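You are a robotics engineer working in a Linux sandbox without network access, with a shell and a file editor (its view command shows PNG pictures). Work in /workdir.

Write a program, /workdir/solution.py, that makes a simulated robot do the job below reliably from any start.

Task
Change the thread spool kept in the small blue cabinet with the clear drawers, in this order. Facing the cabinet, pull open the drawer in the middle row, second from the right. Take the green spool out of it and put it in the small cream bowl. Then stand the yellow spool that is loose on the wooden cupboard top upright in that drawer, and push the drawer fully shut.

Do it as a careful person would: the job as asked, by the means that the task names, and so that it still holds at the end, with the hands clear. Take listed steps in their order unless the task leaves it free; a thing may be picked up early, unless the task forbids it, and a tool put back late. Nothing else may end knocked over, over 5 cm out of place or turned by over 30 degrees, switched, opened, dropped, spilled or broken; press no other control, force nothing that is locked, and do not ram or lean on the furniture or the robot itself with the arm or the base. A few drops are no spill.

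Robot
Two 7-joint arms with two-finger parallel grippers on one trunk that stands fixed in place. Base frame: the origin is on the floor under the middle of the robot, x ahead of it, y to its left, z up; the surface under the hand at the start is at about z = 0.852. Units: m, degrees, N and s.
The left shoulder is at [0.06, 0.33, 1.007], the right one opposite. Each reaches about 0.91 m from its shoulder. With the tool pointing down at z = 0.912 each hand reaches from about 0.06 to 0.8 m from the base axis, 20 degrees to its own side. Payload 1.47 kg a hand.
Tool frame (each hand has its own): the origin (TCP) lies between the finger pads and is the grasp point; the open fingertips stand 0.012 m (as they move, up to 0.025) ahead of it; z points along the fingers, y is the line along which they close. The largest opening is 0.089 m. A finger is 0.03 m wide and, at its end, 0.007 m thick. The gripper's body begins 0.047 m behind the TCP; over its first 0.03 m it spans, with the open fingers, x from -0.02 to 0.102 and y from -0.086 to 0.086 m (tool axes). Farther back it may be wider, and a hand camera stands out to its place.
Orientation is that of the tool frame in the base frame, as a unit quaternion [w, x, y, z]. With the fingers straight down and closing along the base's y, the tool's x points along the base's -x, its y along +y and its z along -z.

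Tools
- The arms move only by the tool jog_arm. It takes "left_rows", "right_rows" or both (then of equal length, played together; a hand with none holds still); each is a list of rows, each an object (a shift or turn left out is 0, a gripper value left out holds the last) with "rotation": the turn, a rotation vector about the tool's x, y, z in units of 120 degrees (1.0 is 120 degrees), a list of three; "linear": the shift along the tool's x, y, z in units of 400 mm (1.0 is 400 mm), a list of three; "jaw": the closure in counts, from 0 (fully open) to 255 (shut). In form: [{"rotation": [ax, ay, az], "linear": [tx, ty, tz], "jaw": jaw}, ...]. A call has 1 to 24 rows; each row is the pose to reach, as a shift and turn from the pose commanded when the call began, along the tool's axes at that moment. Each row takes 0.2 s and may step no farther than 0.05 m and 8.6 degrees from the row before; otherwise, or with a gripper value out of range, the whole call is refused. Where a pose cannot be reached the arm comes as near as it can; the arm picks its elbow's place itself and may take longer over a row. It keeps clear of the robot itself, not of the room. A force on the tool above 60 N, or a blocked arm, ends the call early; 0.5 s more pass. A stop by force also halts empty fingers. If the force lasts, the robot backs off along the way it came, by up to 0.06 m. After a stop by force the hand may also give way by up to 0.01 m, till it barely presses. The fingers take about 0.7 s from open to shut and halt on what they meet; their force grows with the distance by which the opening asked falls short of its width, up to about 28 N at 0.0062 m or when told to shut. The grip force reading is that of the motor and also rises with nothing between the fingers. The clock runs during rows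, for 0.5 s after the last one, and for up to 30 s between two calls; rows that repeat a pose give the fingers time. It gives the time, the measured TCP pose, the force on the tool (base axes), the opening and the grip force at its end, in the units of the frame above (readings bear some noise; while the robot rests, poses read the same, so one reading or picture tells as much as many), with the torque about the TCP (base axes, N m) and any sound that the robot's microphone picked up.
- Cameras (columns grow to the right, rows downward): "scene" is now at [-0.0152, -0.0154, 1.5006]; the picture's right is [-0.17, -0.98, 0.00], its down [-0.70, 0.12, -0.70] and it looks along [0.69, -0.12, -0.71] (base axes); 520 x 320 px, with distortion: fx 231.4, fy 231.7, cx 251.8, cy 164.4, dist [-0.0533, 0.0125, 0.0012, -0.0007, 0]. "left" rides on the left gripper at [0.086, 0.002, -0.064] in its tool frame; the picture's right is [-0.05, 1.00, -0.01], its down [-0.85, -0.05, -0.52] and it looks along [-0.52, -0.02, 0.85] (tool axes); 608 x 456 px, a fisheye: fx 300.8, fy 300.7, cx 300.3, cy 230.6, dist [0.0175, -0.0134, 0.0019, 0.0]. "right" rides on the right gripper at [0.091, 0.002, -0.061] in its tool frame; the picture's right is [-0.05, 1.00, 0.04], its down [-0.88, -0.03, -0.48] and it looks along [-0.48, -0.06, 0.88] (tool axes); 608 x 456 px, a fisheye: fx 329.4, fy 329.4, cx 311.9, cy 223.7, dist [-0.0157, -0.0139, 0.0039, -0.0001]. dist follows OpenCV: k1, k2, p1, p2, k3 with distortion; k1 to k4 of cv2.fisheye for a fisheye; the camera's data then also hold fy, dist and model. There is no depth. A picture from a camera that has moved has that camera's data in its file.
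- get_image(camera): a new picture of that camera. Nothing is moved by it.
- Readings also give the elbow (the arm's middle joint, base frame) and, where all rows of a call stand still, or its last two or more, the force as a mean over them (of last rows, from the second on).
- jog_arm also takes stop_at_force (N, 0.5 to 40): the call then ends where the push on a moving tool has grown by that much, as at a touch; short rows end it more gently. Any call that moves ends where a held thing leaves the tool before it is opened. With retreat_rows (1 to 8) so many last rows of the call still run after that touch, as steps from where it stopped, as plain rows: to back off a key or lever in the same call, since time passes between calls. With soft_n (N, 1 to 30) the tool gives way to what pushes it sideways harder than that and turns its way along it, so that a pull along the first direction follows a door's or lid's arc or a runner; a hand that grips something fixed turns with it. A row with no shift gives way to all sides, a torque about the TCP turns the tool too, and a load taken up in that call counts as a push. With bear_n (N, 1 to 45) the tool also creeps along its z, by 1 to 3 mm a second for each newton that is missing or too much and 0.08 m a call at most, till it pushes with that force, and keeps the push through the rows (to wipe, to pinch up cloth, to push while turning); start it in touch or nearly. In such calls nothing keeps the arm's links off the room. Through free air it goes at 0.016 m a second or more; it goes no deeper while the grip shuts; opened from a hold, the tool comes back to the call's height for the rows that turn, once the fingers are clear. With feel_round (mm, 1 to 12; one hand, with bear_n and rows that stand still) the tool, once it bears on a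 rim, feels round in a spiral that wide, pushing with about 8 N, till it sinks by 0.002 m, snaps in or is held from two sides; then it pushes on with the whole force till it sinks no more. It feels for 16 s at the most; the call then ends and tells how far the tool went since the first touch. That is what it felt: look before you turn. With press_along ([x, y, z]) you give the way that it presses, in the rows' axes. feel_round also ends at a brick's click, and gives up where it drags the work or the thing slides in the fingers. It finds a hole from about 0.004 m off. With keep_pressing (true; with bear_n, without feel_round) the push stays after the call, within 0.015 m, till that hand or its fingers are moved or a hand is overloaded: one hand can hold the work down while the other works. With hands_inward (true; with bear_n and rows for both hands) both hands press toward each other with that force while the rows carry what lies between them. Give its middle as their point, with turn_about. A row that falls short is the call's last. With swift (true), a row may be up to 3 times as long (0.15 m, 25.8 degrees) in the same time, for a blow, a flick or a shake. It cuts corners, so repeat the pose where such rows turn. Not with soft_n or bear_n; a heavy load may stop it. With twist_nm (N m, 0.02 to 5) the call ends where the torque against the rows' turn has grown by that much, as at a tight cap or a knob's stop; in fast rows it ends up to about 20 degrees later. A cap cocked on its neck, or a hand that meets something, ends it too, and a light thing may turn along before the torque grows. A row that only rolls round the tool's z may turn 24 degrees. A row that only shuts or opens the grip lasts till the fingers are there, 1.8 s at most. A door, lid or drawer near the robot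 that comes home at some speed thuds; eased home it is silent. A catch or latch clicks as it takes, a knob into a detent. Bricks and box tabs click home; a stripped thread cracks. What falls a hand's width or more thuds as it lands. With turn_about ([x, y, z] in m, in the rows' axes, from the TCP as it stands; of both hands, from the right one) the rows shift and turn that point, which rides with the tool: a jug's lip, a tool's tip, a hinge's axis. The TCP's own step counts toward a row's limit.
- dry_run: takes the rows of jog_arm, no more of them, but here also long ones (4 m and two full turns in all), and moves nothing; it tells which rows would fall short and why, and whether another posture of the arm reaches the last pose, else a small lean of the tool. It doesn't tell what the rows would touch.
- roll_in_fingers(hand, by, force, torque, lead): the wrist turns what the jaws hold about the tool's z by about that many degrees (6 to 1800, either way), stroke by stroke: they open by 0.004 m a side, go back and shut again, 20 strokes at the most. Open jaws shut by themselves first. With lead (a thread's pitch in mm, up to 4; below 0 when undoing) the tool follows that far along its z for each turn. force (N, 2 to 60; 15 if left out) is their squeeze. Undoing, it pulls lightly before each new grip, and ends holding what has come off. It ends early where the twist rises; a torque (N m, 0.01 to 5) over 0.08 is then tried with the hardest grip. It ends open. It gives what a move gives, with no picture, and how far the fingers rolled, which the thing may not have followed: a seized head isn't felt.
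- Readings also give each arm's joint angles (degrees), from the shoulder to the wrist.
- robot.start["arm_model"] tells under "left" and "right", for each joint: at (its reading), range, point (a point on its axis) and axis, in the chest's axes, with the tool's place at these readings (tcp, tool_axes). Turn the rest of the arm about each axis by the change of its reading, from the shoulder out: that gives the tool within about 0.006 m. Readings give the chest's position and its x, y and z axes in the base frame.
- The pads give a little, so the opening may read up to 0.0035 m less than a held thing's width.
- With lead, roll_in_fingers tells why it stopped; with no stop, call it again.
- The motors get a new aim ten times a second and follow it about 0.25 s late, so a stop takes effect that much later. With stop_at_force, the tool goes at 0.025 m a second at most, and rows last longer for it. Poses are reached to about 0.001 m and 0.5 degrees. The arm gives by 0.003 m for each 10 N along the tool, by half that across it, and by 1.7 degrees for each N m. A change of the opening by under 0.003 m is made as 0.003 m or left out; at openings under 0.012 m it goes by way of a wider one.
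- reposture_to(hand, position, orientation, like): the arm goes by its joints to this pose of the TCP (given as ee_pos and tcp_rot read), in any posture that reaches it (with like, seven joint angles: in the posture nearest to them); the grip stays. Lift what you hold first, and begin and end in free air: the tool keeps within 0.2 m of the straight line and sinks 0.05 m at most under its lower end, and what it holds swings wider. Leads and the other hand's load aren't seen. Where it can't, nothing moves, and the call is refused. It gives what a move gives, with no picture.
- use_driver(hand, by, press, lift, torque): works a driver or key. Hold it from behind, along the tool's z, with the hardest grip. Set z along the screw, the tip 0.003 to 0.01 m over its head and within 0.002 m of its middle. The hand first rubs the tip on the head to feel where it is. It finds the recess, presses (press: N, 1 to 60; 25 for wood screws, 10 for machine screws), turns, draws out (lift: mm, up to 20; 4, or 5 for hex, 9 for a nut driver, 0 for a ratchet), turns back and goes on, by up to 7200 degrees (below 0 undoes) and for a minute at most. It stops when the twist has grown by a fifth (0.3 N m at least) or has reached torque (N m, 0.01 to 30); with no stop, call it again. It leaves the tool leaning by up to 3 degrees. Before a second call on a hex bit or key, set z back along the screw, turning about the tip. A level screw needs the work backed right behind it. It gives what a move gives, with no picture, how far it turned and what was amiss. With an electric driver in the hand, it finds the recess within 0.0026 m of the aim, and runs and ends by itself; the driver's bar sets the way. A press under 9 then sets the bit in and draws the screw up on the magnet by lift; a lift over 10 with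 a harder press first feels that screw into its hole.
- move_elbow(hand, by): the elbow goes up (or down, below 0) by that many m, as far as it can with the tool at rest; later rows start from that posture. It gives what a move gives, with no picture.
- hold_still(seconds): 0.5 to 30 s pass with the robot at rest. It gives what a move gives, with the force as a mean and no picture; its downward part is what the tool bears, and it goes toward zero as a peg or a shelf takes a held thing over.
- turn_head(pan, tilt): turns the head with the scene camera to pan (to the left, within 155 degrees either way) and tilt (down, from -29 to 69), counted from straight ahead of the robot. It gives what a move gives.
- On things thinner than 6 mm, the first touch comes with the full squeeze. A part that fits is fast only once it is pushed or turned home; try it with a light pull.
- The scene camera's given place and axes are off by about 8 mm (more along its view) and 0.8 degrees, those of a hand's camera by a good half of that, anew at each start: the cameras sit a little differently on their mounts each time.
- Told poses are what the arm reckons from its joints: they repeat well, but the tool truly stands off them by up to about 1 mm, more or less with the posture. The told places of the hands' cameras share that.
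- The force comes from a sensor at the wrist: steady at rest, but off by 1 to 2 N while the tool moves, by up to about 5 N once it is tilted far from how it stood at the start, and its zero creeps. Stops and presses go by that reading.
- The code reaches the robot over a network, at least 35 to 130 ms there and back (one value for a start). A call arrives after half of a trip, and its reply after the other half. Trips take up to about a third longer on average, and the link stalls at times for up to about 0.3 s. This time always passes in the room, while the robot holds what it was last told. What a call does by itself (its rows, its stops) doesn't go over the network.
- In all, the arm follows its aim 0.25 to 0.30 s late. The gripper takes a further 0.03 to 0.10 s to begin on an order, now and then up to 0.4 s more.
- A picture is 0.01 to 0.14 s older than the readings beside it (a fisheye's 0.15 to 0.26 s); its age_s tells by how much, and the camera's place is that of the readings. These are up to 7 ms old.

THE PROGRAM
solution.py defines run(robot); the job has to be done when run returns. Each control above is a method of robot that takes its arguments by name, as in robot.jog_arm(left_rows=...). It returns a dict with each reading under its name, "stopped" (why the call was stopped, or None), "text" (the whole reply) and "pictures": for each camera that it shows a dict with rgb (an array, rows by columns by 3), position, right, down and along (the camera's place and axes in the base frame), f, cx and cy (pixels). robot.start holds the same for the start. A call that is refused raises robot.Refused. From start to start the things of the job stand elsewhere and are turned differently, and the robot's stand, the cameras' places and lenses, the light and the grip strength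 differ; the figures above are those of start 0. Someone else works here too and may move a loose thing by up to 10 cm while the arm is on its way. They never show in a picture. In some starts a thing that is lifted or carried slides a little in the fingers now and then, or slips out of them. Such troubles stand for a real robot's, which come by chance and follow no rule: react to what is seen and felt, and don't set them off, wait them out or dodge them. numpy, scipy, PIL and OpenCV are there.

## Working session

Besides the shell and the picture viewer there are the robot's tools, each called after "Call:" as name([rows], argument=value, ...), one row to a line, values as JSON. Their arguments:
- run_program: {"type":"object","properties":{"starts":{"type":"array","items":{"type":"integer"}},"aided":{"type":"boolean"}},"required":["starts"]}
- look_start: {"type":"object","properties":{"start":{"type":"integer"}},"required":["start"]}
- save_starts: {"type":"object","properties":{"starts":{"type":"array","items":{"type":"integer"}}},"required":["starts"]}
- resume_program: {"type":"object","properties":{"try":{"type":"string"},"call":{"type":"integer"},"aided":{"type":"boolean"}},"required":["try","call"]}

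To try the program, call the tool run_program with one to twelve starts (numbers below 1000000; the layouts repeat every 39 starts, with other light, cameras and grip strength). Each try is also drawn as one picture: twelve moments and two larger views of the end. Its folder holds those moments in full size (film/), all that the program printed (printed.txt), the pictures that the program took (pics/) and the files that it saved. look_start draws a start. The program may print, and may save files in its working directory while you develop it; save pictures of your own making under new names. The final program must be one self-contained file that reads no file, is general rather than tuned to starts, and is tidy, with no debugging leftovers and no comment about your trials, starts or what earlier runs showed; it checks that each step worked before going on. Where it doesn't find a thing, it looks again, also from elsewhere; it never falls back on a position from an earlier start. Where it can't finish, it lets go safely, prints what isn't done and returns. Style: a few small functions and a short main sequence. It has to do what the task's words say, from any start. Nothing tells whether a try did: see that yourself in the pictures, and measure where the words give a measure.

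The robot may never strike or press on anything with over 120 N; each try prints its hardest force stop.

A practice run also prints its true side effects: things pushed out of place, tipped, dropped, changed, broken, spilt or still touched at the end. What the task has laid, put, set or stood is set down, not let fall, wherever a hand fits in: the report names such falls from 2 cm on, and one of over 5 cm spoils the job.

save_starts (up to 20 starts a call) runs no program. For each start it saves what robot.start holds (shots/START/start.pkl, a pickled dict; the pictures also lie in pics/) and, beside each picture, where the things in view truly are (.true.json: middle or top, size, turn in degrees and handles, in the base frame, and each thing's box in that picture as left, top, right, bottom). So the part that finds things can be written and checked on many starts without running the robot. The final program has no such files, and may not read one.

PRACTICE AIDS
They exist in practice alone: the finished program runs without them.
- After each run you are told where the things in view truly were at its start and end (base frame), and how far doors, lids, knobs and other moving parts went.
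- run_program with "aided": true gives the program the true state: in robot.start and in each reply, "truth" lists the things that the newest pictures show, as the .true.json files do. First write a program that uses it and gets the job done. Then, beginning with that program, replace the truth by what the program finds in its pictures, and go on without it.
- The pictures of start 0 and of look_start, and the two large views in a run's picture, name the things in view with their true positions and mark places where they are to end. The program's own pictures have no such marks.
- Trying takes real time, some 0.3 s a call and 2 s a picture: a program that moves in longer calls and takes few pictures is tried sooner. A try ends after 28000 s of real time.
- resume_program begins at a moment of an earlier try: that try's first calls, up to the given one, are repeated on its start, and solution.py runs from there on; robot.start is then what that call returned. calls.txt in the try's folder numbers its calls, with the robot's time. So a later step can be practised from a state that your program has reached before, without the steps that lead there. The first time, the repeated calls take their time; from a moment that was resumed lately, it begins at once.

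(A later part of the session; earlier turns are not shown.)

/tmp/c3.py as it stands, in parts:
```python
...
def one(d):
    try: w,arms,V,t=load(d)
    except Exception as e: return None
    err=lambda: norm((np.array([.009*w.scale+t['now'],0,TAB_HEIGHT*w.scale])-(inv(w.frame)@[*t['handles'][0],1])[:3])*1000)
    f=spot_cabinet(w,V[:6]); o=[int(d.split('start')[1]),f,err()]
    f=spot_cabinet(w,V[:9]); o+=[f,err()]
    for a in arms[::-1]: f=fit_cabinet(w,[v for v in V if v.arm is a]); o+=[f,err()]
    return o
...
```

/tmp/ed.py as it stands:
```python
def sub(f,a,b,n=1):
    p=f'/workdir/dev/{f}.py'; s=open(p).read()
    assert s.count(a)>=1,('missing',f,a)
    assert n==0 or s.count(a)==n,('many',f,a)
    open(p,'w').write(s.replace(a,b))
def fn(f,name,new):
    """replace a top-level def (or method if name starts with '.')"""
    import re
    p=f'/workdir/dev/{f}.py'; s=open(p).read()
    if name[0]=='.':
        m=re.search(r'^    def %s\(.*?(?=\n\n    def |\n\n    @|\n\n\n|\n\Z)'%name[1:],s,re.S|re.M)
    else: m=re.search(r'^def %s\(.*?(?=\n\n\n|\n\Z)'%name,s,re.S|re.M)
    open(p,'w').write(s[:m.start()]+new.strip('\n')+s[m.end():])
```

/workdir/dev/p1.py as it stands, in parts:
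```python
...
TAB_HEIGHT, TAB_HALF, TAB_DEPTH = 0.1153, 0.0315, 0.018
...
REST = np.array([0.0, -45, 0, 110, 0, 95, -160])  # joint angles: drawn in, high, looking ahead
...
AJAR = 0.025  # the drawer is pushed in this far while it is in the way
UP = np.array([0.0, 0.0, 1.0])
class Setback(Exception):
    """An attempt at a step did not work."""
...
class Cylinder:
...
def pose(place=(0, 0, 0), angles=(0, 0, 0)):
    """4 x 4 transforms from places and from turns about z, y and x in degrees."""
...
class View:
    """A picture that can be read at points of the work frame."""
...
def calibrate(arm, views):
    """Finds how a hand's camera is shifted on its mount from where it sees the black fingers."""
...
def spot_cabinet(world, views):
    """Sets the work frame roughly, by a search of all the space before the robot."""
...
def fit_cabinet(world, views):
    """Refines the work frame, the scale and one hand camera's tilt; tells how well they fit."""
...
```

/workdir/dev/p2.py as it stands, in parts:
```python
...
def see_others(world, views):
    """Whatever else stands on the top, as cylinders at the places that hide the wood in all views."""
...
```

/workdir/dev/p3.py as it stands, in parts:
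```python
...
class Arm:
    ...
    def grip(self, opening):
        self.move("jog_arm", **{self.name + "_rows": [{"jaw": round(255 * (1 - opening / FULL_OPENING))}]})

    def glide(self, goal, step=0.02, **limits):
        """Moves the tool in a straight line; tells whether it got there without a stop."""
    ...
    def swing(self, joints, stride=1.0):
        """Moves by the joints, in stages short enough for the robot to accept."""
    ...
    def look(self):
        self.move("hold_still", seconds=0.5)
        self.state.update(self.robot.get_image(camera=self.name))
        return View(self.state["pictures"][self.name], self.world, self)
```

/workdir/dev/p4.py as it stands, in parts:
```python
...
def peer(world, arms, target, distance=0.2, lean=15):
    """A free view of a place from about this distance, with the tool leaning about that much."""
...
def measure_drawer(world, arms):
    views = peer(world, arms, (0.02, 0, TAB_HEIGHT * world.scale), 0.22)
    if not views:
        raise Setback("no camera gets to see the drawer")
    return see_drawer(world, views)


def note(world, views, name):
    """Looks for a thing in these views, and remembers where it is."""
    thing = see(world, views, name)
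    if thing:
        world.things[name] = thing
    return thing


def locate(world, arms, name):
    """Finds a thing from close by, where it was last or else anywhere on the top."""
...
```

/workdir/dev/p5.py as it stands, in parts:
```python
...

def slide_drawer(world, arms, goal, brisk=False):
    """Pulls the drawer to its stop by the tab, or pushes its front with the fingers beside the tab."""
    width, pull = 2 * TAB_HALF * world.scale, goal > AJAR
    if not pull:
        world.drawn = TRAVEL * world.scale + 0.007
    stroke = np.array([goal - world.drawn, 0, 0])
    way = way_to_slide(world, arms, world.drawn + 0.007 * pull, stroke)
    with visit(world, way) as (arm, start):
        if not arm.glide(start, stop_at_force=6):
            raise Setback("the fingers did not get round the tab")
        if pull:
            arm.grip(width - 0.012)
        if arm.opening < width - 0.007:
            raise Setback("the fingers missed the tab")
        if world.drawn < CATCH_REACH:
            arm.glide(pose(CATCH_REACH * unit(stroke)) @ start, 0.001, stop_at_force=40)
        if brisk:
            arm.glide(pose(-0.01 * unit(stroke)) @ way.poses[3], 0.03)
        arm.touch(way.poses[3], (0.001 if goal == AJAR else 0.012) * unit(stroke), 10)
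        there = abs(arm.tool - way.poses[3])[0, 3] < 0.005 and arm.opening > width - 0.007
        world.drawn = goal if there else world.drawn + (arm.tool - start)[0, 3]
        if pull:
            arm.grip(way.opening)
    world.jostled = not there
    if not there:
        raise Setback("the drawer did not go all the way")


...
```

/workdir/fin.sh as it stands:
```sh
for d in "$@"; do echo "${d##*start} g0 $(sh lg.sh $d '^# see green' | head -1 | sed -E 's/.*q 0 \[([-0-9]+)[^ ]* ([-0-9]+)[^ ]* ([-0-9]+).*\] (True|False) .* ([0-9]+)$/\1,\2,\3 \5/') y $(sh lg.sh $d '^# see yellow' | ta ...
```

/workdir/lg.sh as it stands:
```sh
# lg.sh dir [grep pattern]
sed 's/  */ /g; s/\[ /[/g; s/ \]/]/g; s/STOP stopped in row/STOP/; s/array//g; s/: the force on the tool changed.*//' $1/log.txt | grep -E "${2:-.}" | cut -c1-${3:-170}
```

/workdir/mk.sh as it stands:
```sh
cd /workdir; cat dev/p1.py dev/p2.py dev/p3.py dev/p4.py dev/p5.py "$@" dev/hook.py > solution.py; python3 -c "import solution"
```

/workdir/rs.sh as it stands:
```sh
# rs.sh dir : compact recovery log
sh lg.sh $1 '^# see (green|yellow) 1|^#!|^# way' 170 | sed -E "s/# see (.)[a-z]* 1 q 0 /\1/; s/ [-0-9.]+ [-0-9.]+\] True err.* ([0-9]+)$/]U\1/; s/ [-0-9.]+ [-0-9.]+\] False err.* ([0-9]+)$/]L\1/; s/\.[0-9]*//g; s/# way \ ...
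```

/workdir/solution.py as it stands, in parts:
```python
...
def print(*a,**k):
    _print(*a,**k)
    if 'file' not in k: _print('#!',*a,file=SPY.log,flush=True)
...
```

```bash
cd /workdir && cat > /tmp/x.py <<'E'
exec(open('/tmp/ed.py').read())
fn('p4','survey','''
def unfold(arm):
    """Takes an arm to rest and calibrates its camera; gives the views from before and after."""
    views = [arm.look()]
    arm.swing(arm.joints * (0, 1, 0, 1, 0, 1, 1))  # ahead first, which keeps the elbow in
    arm.swing(REST)
    views.append(arm.look())
    calibrate(arm, views)
    return views


def find_cabinet(robot, world, arms):
    """Finds the cabinet from afar and then from close by; gives the hand cameras' views."""
    views = [View(robot.get_image(camera="scene")["pictures"]["scene"], world)]
    views += [view for arm in arms for view in unfold(arm)]
    for pan in (0, 40, -40):
        robot.turn_head(pan=pan, tilt=45)
        views.append(View(robot.get_image(camera="scene")["pictures"]["scene"], world))
        if spot_cabinet(world, views) > 2.5:
            break
    else:
        raise Setback("the cabinet is not to be seen")
    for arm, sides in zip(arms[::-1], ((0.62, 0.25), (-0.05,))):
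        for y in sides:
            views += peer(world, [arm], world.scale * np.array([0.05, y, 0]), 0.42, -5)
        views += peer(world, [arm], world.scale * TAB_HEIGHT * UP, 0.25)
    spot_cabinet(world, views)
    for arm in arms[::-1]:
        if fit_cabinet(world, [view for view in views if view.arm is arm]) < 0.3:
            raise Setback("the cabinet's drawers are not made out")
    return [view for view in views if view.arm]


def survey(robot, world, arms):
    """Finds the cabinet, what stands round it, and how far the drawer is open."""
    world.things = {}
    world.others = [Cylinder(pose((0, 0.3, 0)), 0.6, 0.22)]  # all of the top, till it is known
    views = find_cabinet(robot, world, arms)
    if not (note(world, views, "bowl") or locate(world, arms, "bowl")):
        raise Setback("the bowl is not to be seen")
    world.others = see_others(world, views)
    note(world, views, "yellow")
    world.drawn = measure_drawer(world, arms)
    return True
''')
sub('p5','''def slide_drawer(''','''def ease_home(way, width):
    """Holds the drawer by its tab while the catch takes it, so that no jolt upsets the spool."""
    arm, shut = way.arm, way.poses[3]
    if arm.glide(pose((AJAR, 0, 0)) @ shut, stop_at_force=13):
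        arm.grip(width - 0.012)
        if arm.opening > width - 0.007:
            arm.glide(pose((0.003, 0, 0)) @ shut, 0.001, stop_at_force=13)
        arm.grip(way.opening)


def slide_drawer(''')
sub('p5','''        if brisk:
''','''        if goal == 0:
            ease_home(way, width)
        if brisk:
''')
E
python3 /tmp/x.py && sh mk.sh && sed -i 's/f=spot_cabinet(w,V\[:6\]); o=/f=0; o=/; s/V\[:9\]/V[:11]/' /tmp/c3.py && time python3 /tmp/c3.py 2>&1 | grep -v Warn | head -7; cat dev/mkres.py
```

```text
86
[[   0.    904.19    9.19    1.6     0.4     0.38    0.72    0.22]
 [   0.    908.39   10.07    2.48    0.5     0.6     0.92    0.83]
 [   0.   1016.28   11.59    6.06    0.67    1.3     1.06    1.66]
 [   0.   1098.71   12.79   10.04    0.79    2.13    1.23    2.35]
 [   0.   1115.08   13.39   12.53    0.84    2.45    1.29    2.78]
 [   0.   1155.83   13.98   14.85    0.94    3.83    1.44    3.39]]
"""mkres.py rundir snap body.py : solution.py that resumes with the run's world and runs exp(world,arms)"""
import sys,pickle,glob,base64,zlib,subprocess
d,n,body=sys.argv[1:]; p=pickle.load(open(glob.glob('%s/snap%02d_*.pkl'%(d,int(n)))[0],'rb')); st=pickle.load(open(d+'/start.pkl','rb'))
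for c in st['pictures'].values(): c['rgb']=c['rgb'][:8,:8]
blob=base64.b64encode(zlib.compress(pickle.dumps((st,p['w'],p['arms']))))
subprocess.run(['sh','mk.sh'])
open('solution.py','a').write('''
def _run(robot):
    import base64,zlib
    st,q,A=_pk.loads(zlib.decompress(base64.b64decode(%r)))
    now,robot.start=robot.start,st
    w,arms=wake(robot); arms[0].state.update(now); w.frame,w.scale,w.drawn=q['frame'],q['scale'],q['drawn']
    w.things={n:Cylinder(**t) for n,t in q['things'].items()}; w.others=[Cylinder(**t) for t in q['others']]
    for a in arms: m=A[a.name]; a.mount,a.cast=m['mount'],m['cast']
    exp(w,arms)
'''%blob+open(body).read())
real	4m3.504s
user	7m51.568s
sys	0m7.754s
```

Call:
run_program(starts=[137,147,151], aided=true)

```text
start 137: the program ran to its end; ended at 298 s after 177 calls; force stops 0; side effects: none; picture: runs/054_start137/film.png
truly, at the start (base frame, m): middle third trimmings cabinet drawer middle [0.657, 0.133, 0.923], slid to 0.0 (shut 0.0, open 0.128); small bowl middle [0.427, 0.198, 0.85], turned 176.0 degrees; thread spool middle [0.371, 0.057, 0.848], turned 173.0 degrees; middle third trimmings cabinet drawer inside top [0.659, 0.133, 0.908], turned -95.0 degrees; top right trimmings cabinet drawer middle [0.647, 0.029, 0.992], slid to 0.0 (shut 0.0, open 0.128); dial middle [0.485, -0.212, 0.876], turned to 0.0 degrees (shut 0.0, open 355.0); middle right trimmings cabinet drawer middle [0.647, 0.029, 0.923], slid to 0.0 (shut 0.0, open 0.128); button middle [0.628, 0.359, 0.979], turned -95.0 degrees; button middle [0.642, 0.243, 0.979], turned -74.0 degrees; button middle [0.637, 0.138, 0.979], turned -117.0 degrees; top third trimmings cabinet drawer middle [0.657, 0.133, 0.992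], slid to 0.0 (shut 0.0, open 0.128); drying timer middle [0.485, -0.212, 0.844], turned -95.0 degrees; top second trimmings cabinet drawer middle [0.667, 0.238, 0.992], slid to 0.0 (shut 0.0, open 0.128); button middle [0.668, 0.343, 0.979], turned 125.0 degrees; top left trimmings cabinet drawer middle [0.677, 0.342, 0.992], slid to 0.0 (shut 0.0, open 0.128); button middle [0.672, 0.257, 0.979], turned 111.0 degrees
truly, at the end (base frame, m): middle third trimmings cabinet drawer middle [0.657, 0.133, 0.923], slid to -0.0 (shut 0.0, open 0.128); thread spool middle [0.425, 0.198, 0.855], turned -18.0 degrees; small bowl middle [0.427, 0.198, 0.85], turned 176.0 degrees; thread spool middle [0.633, 0.136, 0.929], turned -147.0 degrees; water bottle cap middle [0.573, -0.385, 1.034], turned -95.0 degrees; button middle [0.628, 0.359, 0.979], turned -95.0 degrees; water bottle middle [0.573, -0.385, 0.933], turned -95.0 degrees; button middle [0.642, 0.243, 0.979], turned -74.0 degrees; dial middle [0.485, -0.212, 0.876], turned to 0.0 degrees (shut 0.0, open 355.0); spotlight switch rocker middle [0.708, -0.543, 1.231], turned to 7.0 degrees (shut -7.0, open 7.0); top left trimmings cabinet drawer middle [0.677, 0.342, 0.992], slid to 0.0 (shut 0.0, open 0.128); top second trimmings cabinet drawer middle [0.667, 0.238, 0.992], slid to 0.0 (shut 0.0, open 0.128)
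truly, parts that move: middle third trimmings cabinet drawer slides from 0 (shut) to 128 (open) mm: 0 at the start, 0 to 128.5 on the way, -0 at the end; top right trimmings cabinet drawer slides from 0 (shut) to 128 (open) mm: 0 at the start, 0 to 0 on the way, 0 at the end; dial turns from 0 (shut) to 355 (open) degrees: 0 at the start, 0 to 0 on the way, 0 at the end; middle right trimmings cabinet drawer slides from 0 (shut) to 128 (open) mm: 0 at the start, 0 to 0 on the way, 0 at the end; top third trimmings cabinet drawer slides from 0 (shut) to 128 (open) mm: 0 at the start, 0 to 0 on the way, 0 at the end; top second trimmings cabinet drawer slides from 0 (shut) to 128 (open) mm: 0 at the start, 0 to 0 on the way, 0 at the end; top left trimmings cabinet drawer slides from 0 (shut) to 128 (open) mm: 0 at the start, 0 to 0 on the way, 0 at the end; bottom right trimmings cabinet drawer slides from 0 (shut) to 128 (open) mm: 0 at the start, 0 to 0 on the way, 0 at the end
The spool is changed and the drawer is shut.
cpu 46 calls 177

start 147: the program ran to its end; ended at 365 s after 198 calls; force stops 0; side effects: none; picture: runs/054_start147/film.png
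truly, at the start (base frame, m): middle third trimmings cabinet drawer middle [0.689, 0.177, 0.921], slid to 0.0 (shut 0.0, open 0.128); thread spool middle [0.635, 0.145, 0.929], turned -83.0 degrees; small bowl middle [0.65, -0.07, 0.85], turned -82.0 degrees; thread spool middle [0.443, -0.347, 0.848], turned 136.0 degrees; button middle [0.646, 0.142, 0.977], turned -100.0 degrees; button middle [0.633, 0.291, 0.977], turned -87.0 degrees; button middle [0.648, 0.103, 0.977], turned -45.0 degrees; button middle [0.661, 0.052, 0.977], turned -92.0 degrees; top third trimmings cabinet drawer middle [0.689, 0.177, 0.99], slid to 0.0 (shut 0.0, open 0.128); button middle [0.681, 0.202, 0.977], turned -48.0 degrees; button middle [0.675, 0.281, 0.977], turned -47.0 degrees; top second trimmings cabinet drawer middle [0.683, 0.282, 0.99], slid to 0.0 (shut 0.0, open 0.128); top right trimmings cabinet drawer middle [0.695, 0.073, 0.99], slid to 0.0 (shut 0.0, open 0.128); button middle [0.627, 0.396, 0.977], turned 93.0 degrees; water bottle cap middle [0.682, -0.345, 1.021], turned -87.0 degrees; button middle [0.667, 0.064, 0.908], turned -79.0 degrees
truly, at the end (base frame, m): middle third trimmings cabinet drawer middle [0.689, 0.177, 0.921], slid to -0.0 (shut 0.0, open 0.128); thread spool middle [0.651, -0.07, 0.856], turned -152.0 degrees; small bowl middle [0.651, -0.07, 0.85], turned -81.0 degrees; thread spool middle [0.663, 0.176, 0.929], turned 176.0 degrees; button middle [0.627, 0.396, 0.977], turned 93.0 degrees; button middle [0.633, 0.291, 0.977], turned -87.0 degrees; water bottle cap middle [0.682, -0.345, 1.021], turned -87.0 degrees; dial middle [0.54, -0.361, 0.874], turned to 0.0 degrees (shut 0.0, open 355.0); top left trimmings cabinet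 drawer middle [0.677, 0.386, 0.99], slid to 0.0 (shut 0.0, open 0.128)
truly, parts that move: middle third trimmings cabinet drawer slides from 0 (shut) to 128 (open) mm: 0 at the start, 0 to 127.9 on the way, -0 at the end; top third trimmings cabinet drawer slides from 0 (shut) to 128 (open) mm: 0 at the start, 0 to 0 on the way, 0 at the end; top second trimmings cabinet drawer slides from 0 (shut) to 128 (open) mm: 0 at the start, 0 to 0 on the way, 0 at the end; top right trimmings cabinet drawer slides from 0 (shut) to 128 (open) mm: 0 at the start, 0 to 0 on the way, 0 at the end; dial turns from 0 (shut) to 355 (open) degrees: 0 at the start, 0 to 0 on the way, 0 at the end; top left trimmings cabinet drawer slides from 0 (shut) to 128 (open) mm: 0 at the start, 0 to 0 on the way, 0 at the end; middle second trimmings cabinet drawer slides from 0 (shut) to 128 (open) mm: 0 at the start, 0 to 0 on the way, 0 at the end; middle left trimmings cabinet drawer slides from 0 (shut) to 128 (open) mm: 0 at the start, 0 to 0 on the way, 0 at the end
The spool is changed and the drawer is shut.
cpu 44 calls 198

start 151: the program ran to its end; ended at 262 s after 151 calls; force stops 0; side effects: none; picture: runs/054_start151/film.png
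truly, at the start (base frame, m): middle third trimmings cabinet drawer middle [0.695, 0.096, 0.874], slid to 0.0 (shut 0.0, open 0.121); thread spool middle [0.69, 0.099, 0.881], turned -167.0 degrees; small bowl middle [0.493, 0.143, 0.805], turned -62.0 degrees; thread spool middle [0.473, -0.089, 0.804], turned 70.0 degrees; dial middle [0.521, -0.205, 0.83], turned to 0.0 degrees (shut 0.0, open 355.0); drying timer middle [0.521, -0.205, 0.8], turned -91.0 degrees; button middle [0.657, -0.008, 0.927], turned -100.0 degrees; button middle [0.646, 0.069, 0.927], turned -71.0 degrees; button middle [0.671, 0.21, 0.927], turned -81.0 degrees; button middle [0.677, 0.165, 0.927], turned -27.0 degrees; button middle [0.65, 0.307, 0.927], turned -91.0 degrees; top right trimmings cabinet drawer middle [0.694, -0.003, 0.94], slid to 0.0 (shut 0.0, open 0.121); top second trimmings cabinet drawer middle [0.696, 0.196, 0.94], slid to 0.0 (shut 0.0, open 0.121); top third trimmings cabinet drawer middle [0.695, 0.096, 0.94], slid to 0.0 (shut 0.0, open 0.121); water bottle cap middle [0.655, -0.399, 0.984], turned -91.0 degrees; button middle [0.666, -0.013, 0.862], turned -75.0 degrees
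truly, at the end (base frame, m): middle third trimmings cabinet drawer middle [0.695, 0.096, 0.874], slid to -0.0 (shut 0.0, open 0.121); thread spool middle [0.492, 0.142, 0.811], turned 178.0 degrees; small bowl middle [0.493, 0.143, 0.805], turned -62.0 degrees; thread spool middle [0.67, 0.095, 0.881], turned 140.0 degrees; water bottle cap middle [0.655, -0.399, 0.984], turned -91.0 degrees
truly, parts that move: middle third trimmings cabinet drawer slides from 0 (shut) to 121 (open) mm: 0 at the start, 0 to 121.5 on the way, -0 at the end; dial turns from 0 (shut) to 355 (open) degrees: 0 at the start, 0 to 0 on the way, 0 at the end; top right trimmings cabinet drawer slides from 0 (shut) to 121 (open) mm: 0 at the start, 0 to 0 on the way, 0 at the end; top second trimmings cabinet drawer slides from 0 (shut) to 121 (open) mm: 0 at the start, 0 to 0 on the way, 0 at the end; top third trimmings cabinet drawer slides from 0 (shut) to 121 (open) mm: 0 at the start, 0 to 0 on the way, 0 at the end; top left trimmings cabinet drawer slides from 0 (shut) to 121 (open) mm: 0 at the start, 0 to 0 on the way, 0 at the end; middle left trimmings cabinet drawer slides from 0 (shut) to 121 (open) mm: 0 at the start, 0 to 0 on the way, 0 at the end; middle right trimmings cabinet drawer slides from 0 (shut) to 121 (open) mm: 0 at the start, 0 to 0 on the way, 0 at the end
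Setback: the yellow spool is not seen where it was
The spool is changed and the drawer is shut.
cpu 40 calls 151
```

```bash
cd /workdir && for s in 137 147 151; do sh lg.sh runs/054_start$s ' jog ' 150 | sed 's/q\[[-0-9 ]*\]//' | tail -8 | head -6; echo; done; sh fin.sh runs/054_*; sh lg.sh runs/054_start147 '^# cab'; sh rs.sh runs/054_start151 | cut -c1-600
```

```text
166 275.4 jog l 6 [156.2 -0.1 115.7] [0 35] F [-0.8 0.1 -0.6] op 73.3  
167 280.3 jog l 13 [47. 0.4 114.9] [0 35] F [-0.2 0.5 -0.5] op 73.3  
168 281.3 jog l j115 [47.1 -0.4 114.8] [0 35] F [-1. -1. -0.4] op 60.3  
169 286.3 jog l 13 [23.7 -0.4 114.4] [0 35] F [-6.9 -2.7 -0.6] op 60.3  ['click']
170 287.7 jog l j46 [23.9 -0.2 114.5] [0 35] F [-0.5 0.4 -0.8] op 72.9  
171 289.9 jog l 10 [21.1 1.2 114.8] [0 35] F [0.5 0.4 -1.3] op 73.3  STOP 8 (left hand)

187 341.8 jog l 6 [156.1 0.7 114.6] [0 35] F [0.4 0.3 0.] op 72.3  
188 346.8 jog l 13 [47.2 -0. 115.1] [0 35] F [0.6 0.4 0.1] op 72.3  
189 347.8 jog l j116 [47. -0.5 115.2] [0 35] F [-0.1 -1.9 -0.1] op 60.0  
190 352.9 jog l 13 [25.7 -0.7 114.6] [0 35] F [-1.6 -3.1 0.1] op 60.0  
191 353.9 jog l j47 [25.6 0.6 114.7] [0 35] F [0.3 0.4 -0.1] op 72.9  ['click']
192 356.3 jog l 10 [20.7 0.5 114.7] [0 35] F [5.3 0.7 2.7] op 74.1  STOP 9 (left hand)

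138 232.0 jog r 6 [151. 0.1 110.7] [0 35] F [0.3 -0.2 -0.4] op 69.2  
139 236.8 jog r 13 [47.8 -0.5 109.] [0 35] F [0.6 0. -0.3] op 69.2  
140 238.1 jog r j124 [47.8 -1.1 109.8] [0 35] F [0.4 -3.2 0.9] op 57.4  
141 243.2 jog r 13 [26.6 -1.3 109.5] [0 35] F [-0.5 -7.9 -0.6] op 57.4  
142 245.7 jog r j56 [25.2 -1.3 109.4] [0 35] F [0.1 -0.2 -0.4] op 69.5  ['click']
143 248.2 jog r 10 [21.2 0.4 109.1] [0 35] F [1.3 -0.6 0.] op 69.5  STOP 10 (right hand)

137 g0 28,-29,102 0 y 76,-0,102 0 ways 9 thud 0
147 g0 107,29,102 0 y 77,-0,104 0 ways 10 thud 0
151 g0 53,-2,98 0 y 72,0,98 0 ways 7 thud 0
# cab 5.64 1.001 err [-29.3 8.1 -17.6]
# cab 10.26 0.977 err [-5.1 1.1 0.8]
# cab 0.78 0.963 err [0.8 1.6 0.9]
# cab 1.23 0.962 err [0.9 0.9 0.6]
l 0, 35 gap 7|g[53 -2 98]U0|g[53 -4 98]U0|l 0, 30 gap 9|g[52 -3 98]U0|l -15, 30 gap 10|g[130 -43 29]U0|y[146 186 22]U0|l 5, 10 gap 12|y[79 250 21]U0|TA: the yellow spool is not seen where it was|y[76 250 21]U0|r -100, 0 gap 5|y[76 249 21]U0|r -30, 0 gap 12 mark 4)|y[72 0 98]U0|r 0, 35 gap 5|The spool is changed and the drawer is shut|cpu 40 calls 151|
```

```bash
cd /workdir && rm -rf /tmp/dev_bak6 && cp -r dev /tmp/dev_bak6 && cat dev/p1.py dev/p2.py dev/p3.py dev/p4.py dev/p5.py > solution.py && python3 -c "import solution" && awk 'length>110' solution.py; python3 -m pyflakes solution.py 2>&1 | head; grep -nE "open\(|pickle|truth|print\(" solution.py; python3 - <<'E'
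import re,random
s=open('/workdir/solution.py').read()
names=set(re.findall(r'def (\w+)',s))|set(re.findall(r'\b[A-Z][A-Z_]{2,}\b',s))
print('used once:',[n for n in names if len(re.findall(r'\b%s\b'%n,s))<2], len(s.splitlines()))
L=list(range(39)); random.shuffle(L); print([l+39*random.randrange(30,20000) for l in L])
E
```

```text
python3.13: No module named pyflakes
1219:            print(f"Setback: {setback}")
1240:    print("Not done: " + "; ".join(undone) if undone else "The spool is changed and the drawer is shut.")
used once: ['ZYX', 'run', 'TCP'] 1240
[601157, 162989, 619166, 516084, 179452, 231390, 273750, 11648, 65170, 75649, 705736, 601245, 421524, 477899, 589714, 597106, 718144, 24940, 177475, 589626, 737546, 427587, 460959, 370741, 665285, 373876, 52420, 286092, 296966, 355144, 653771, 300300, 563700, 248319, 88412, 424179, 335327, 553523, 729251]
```

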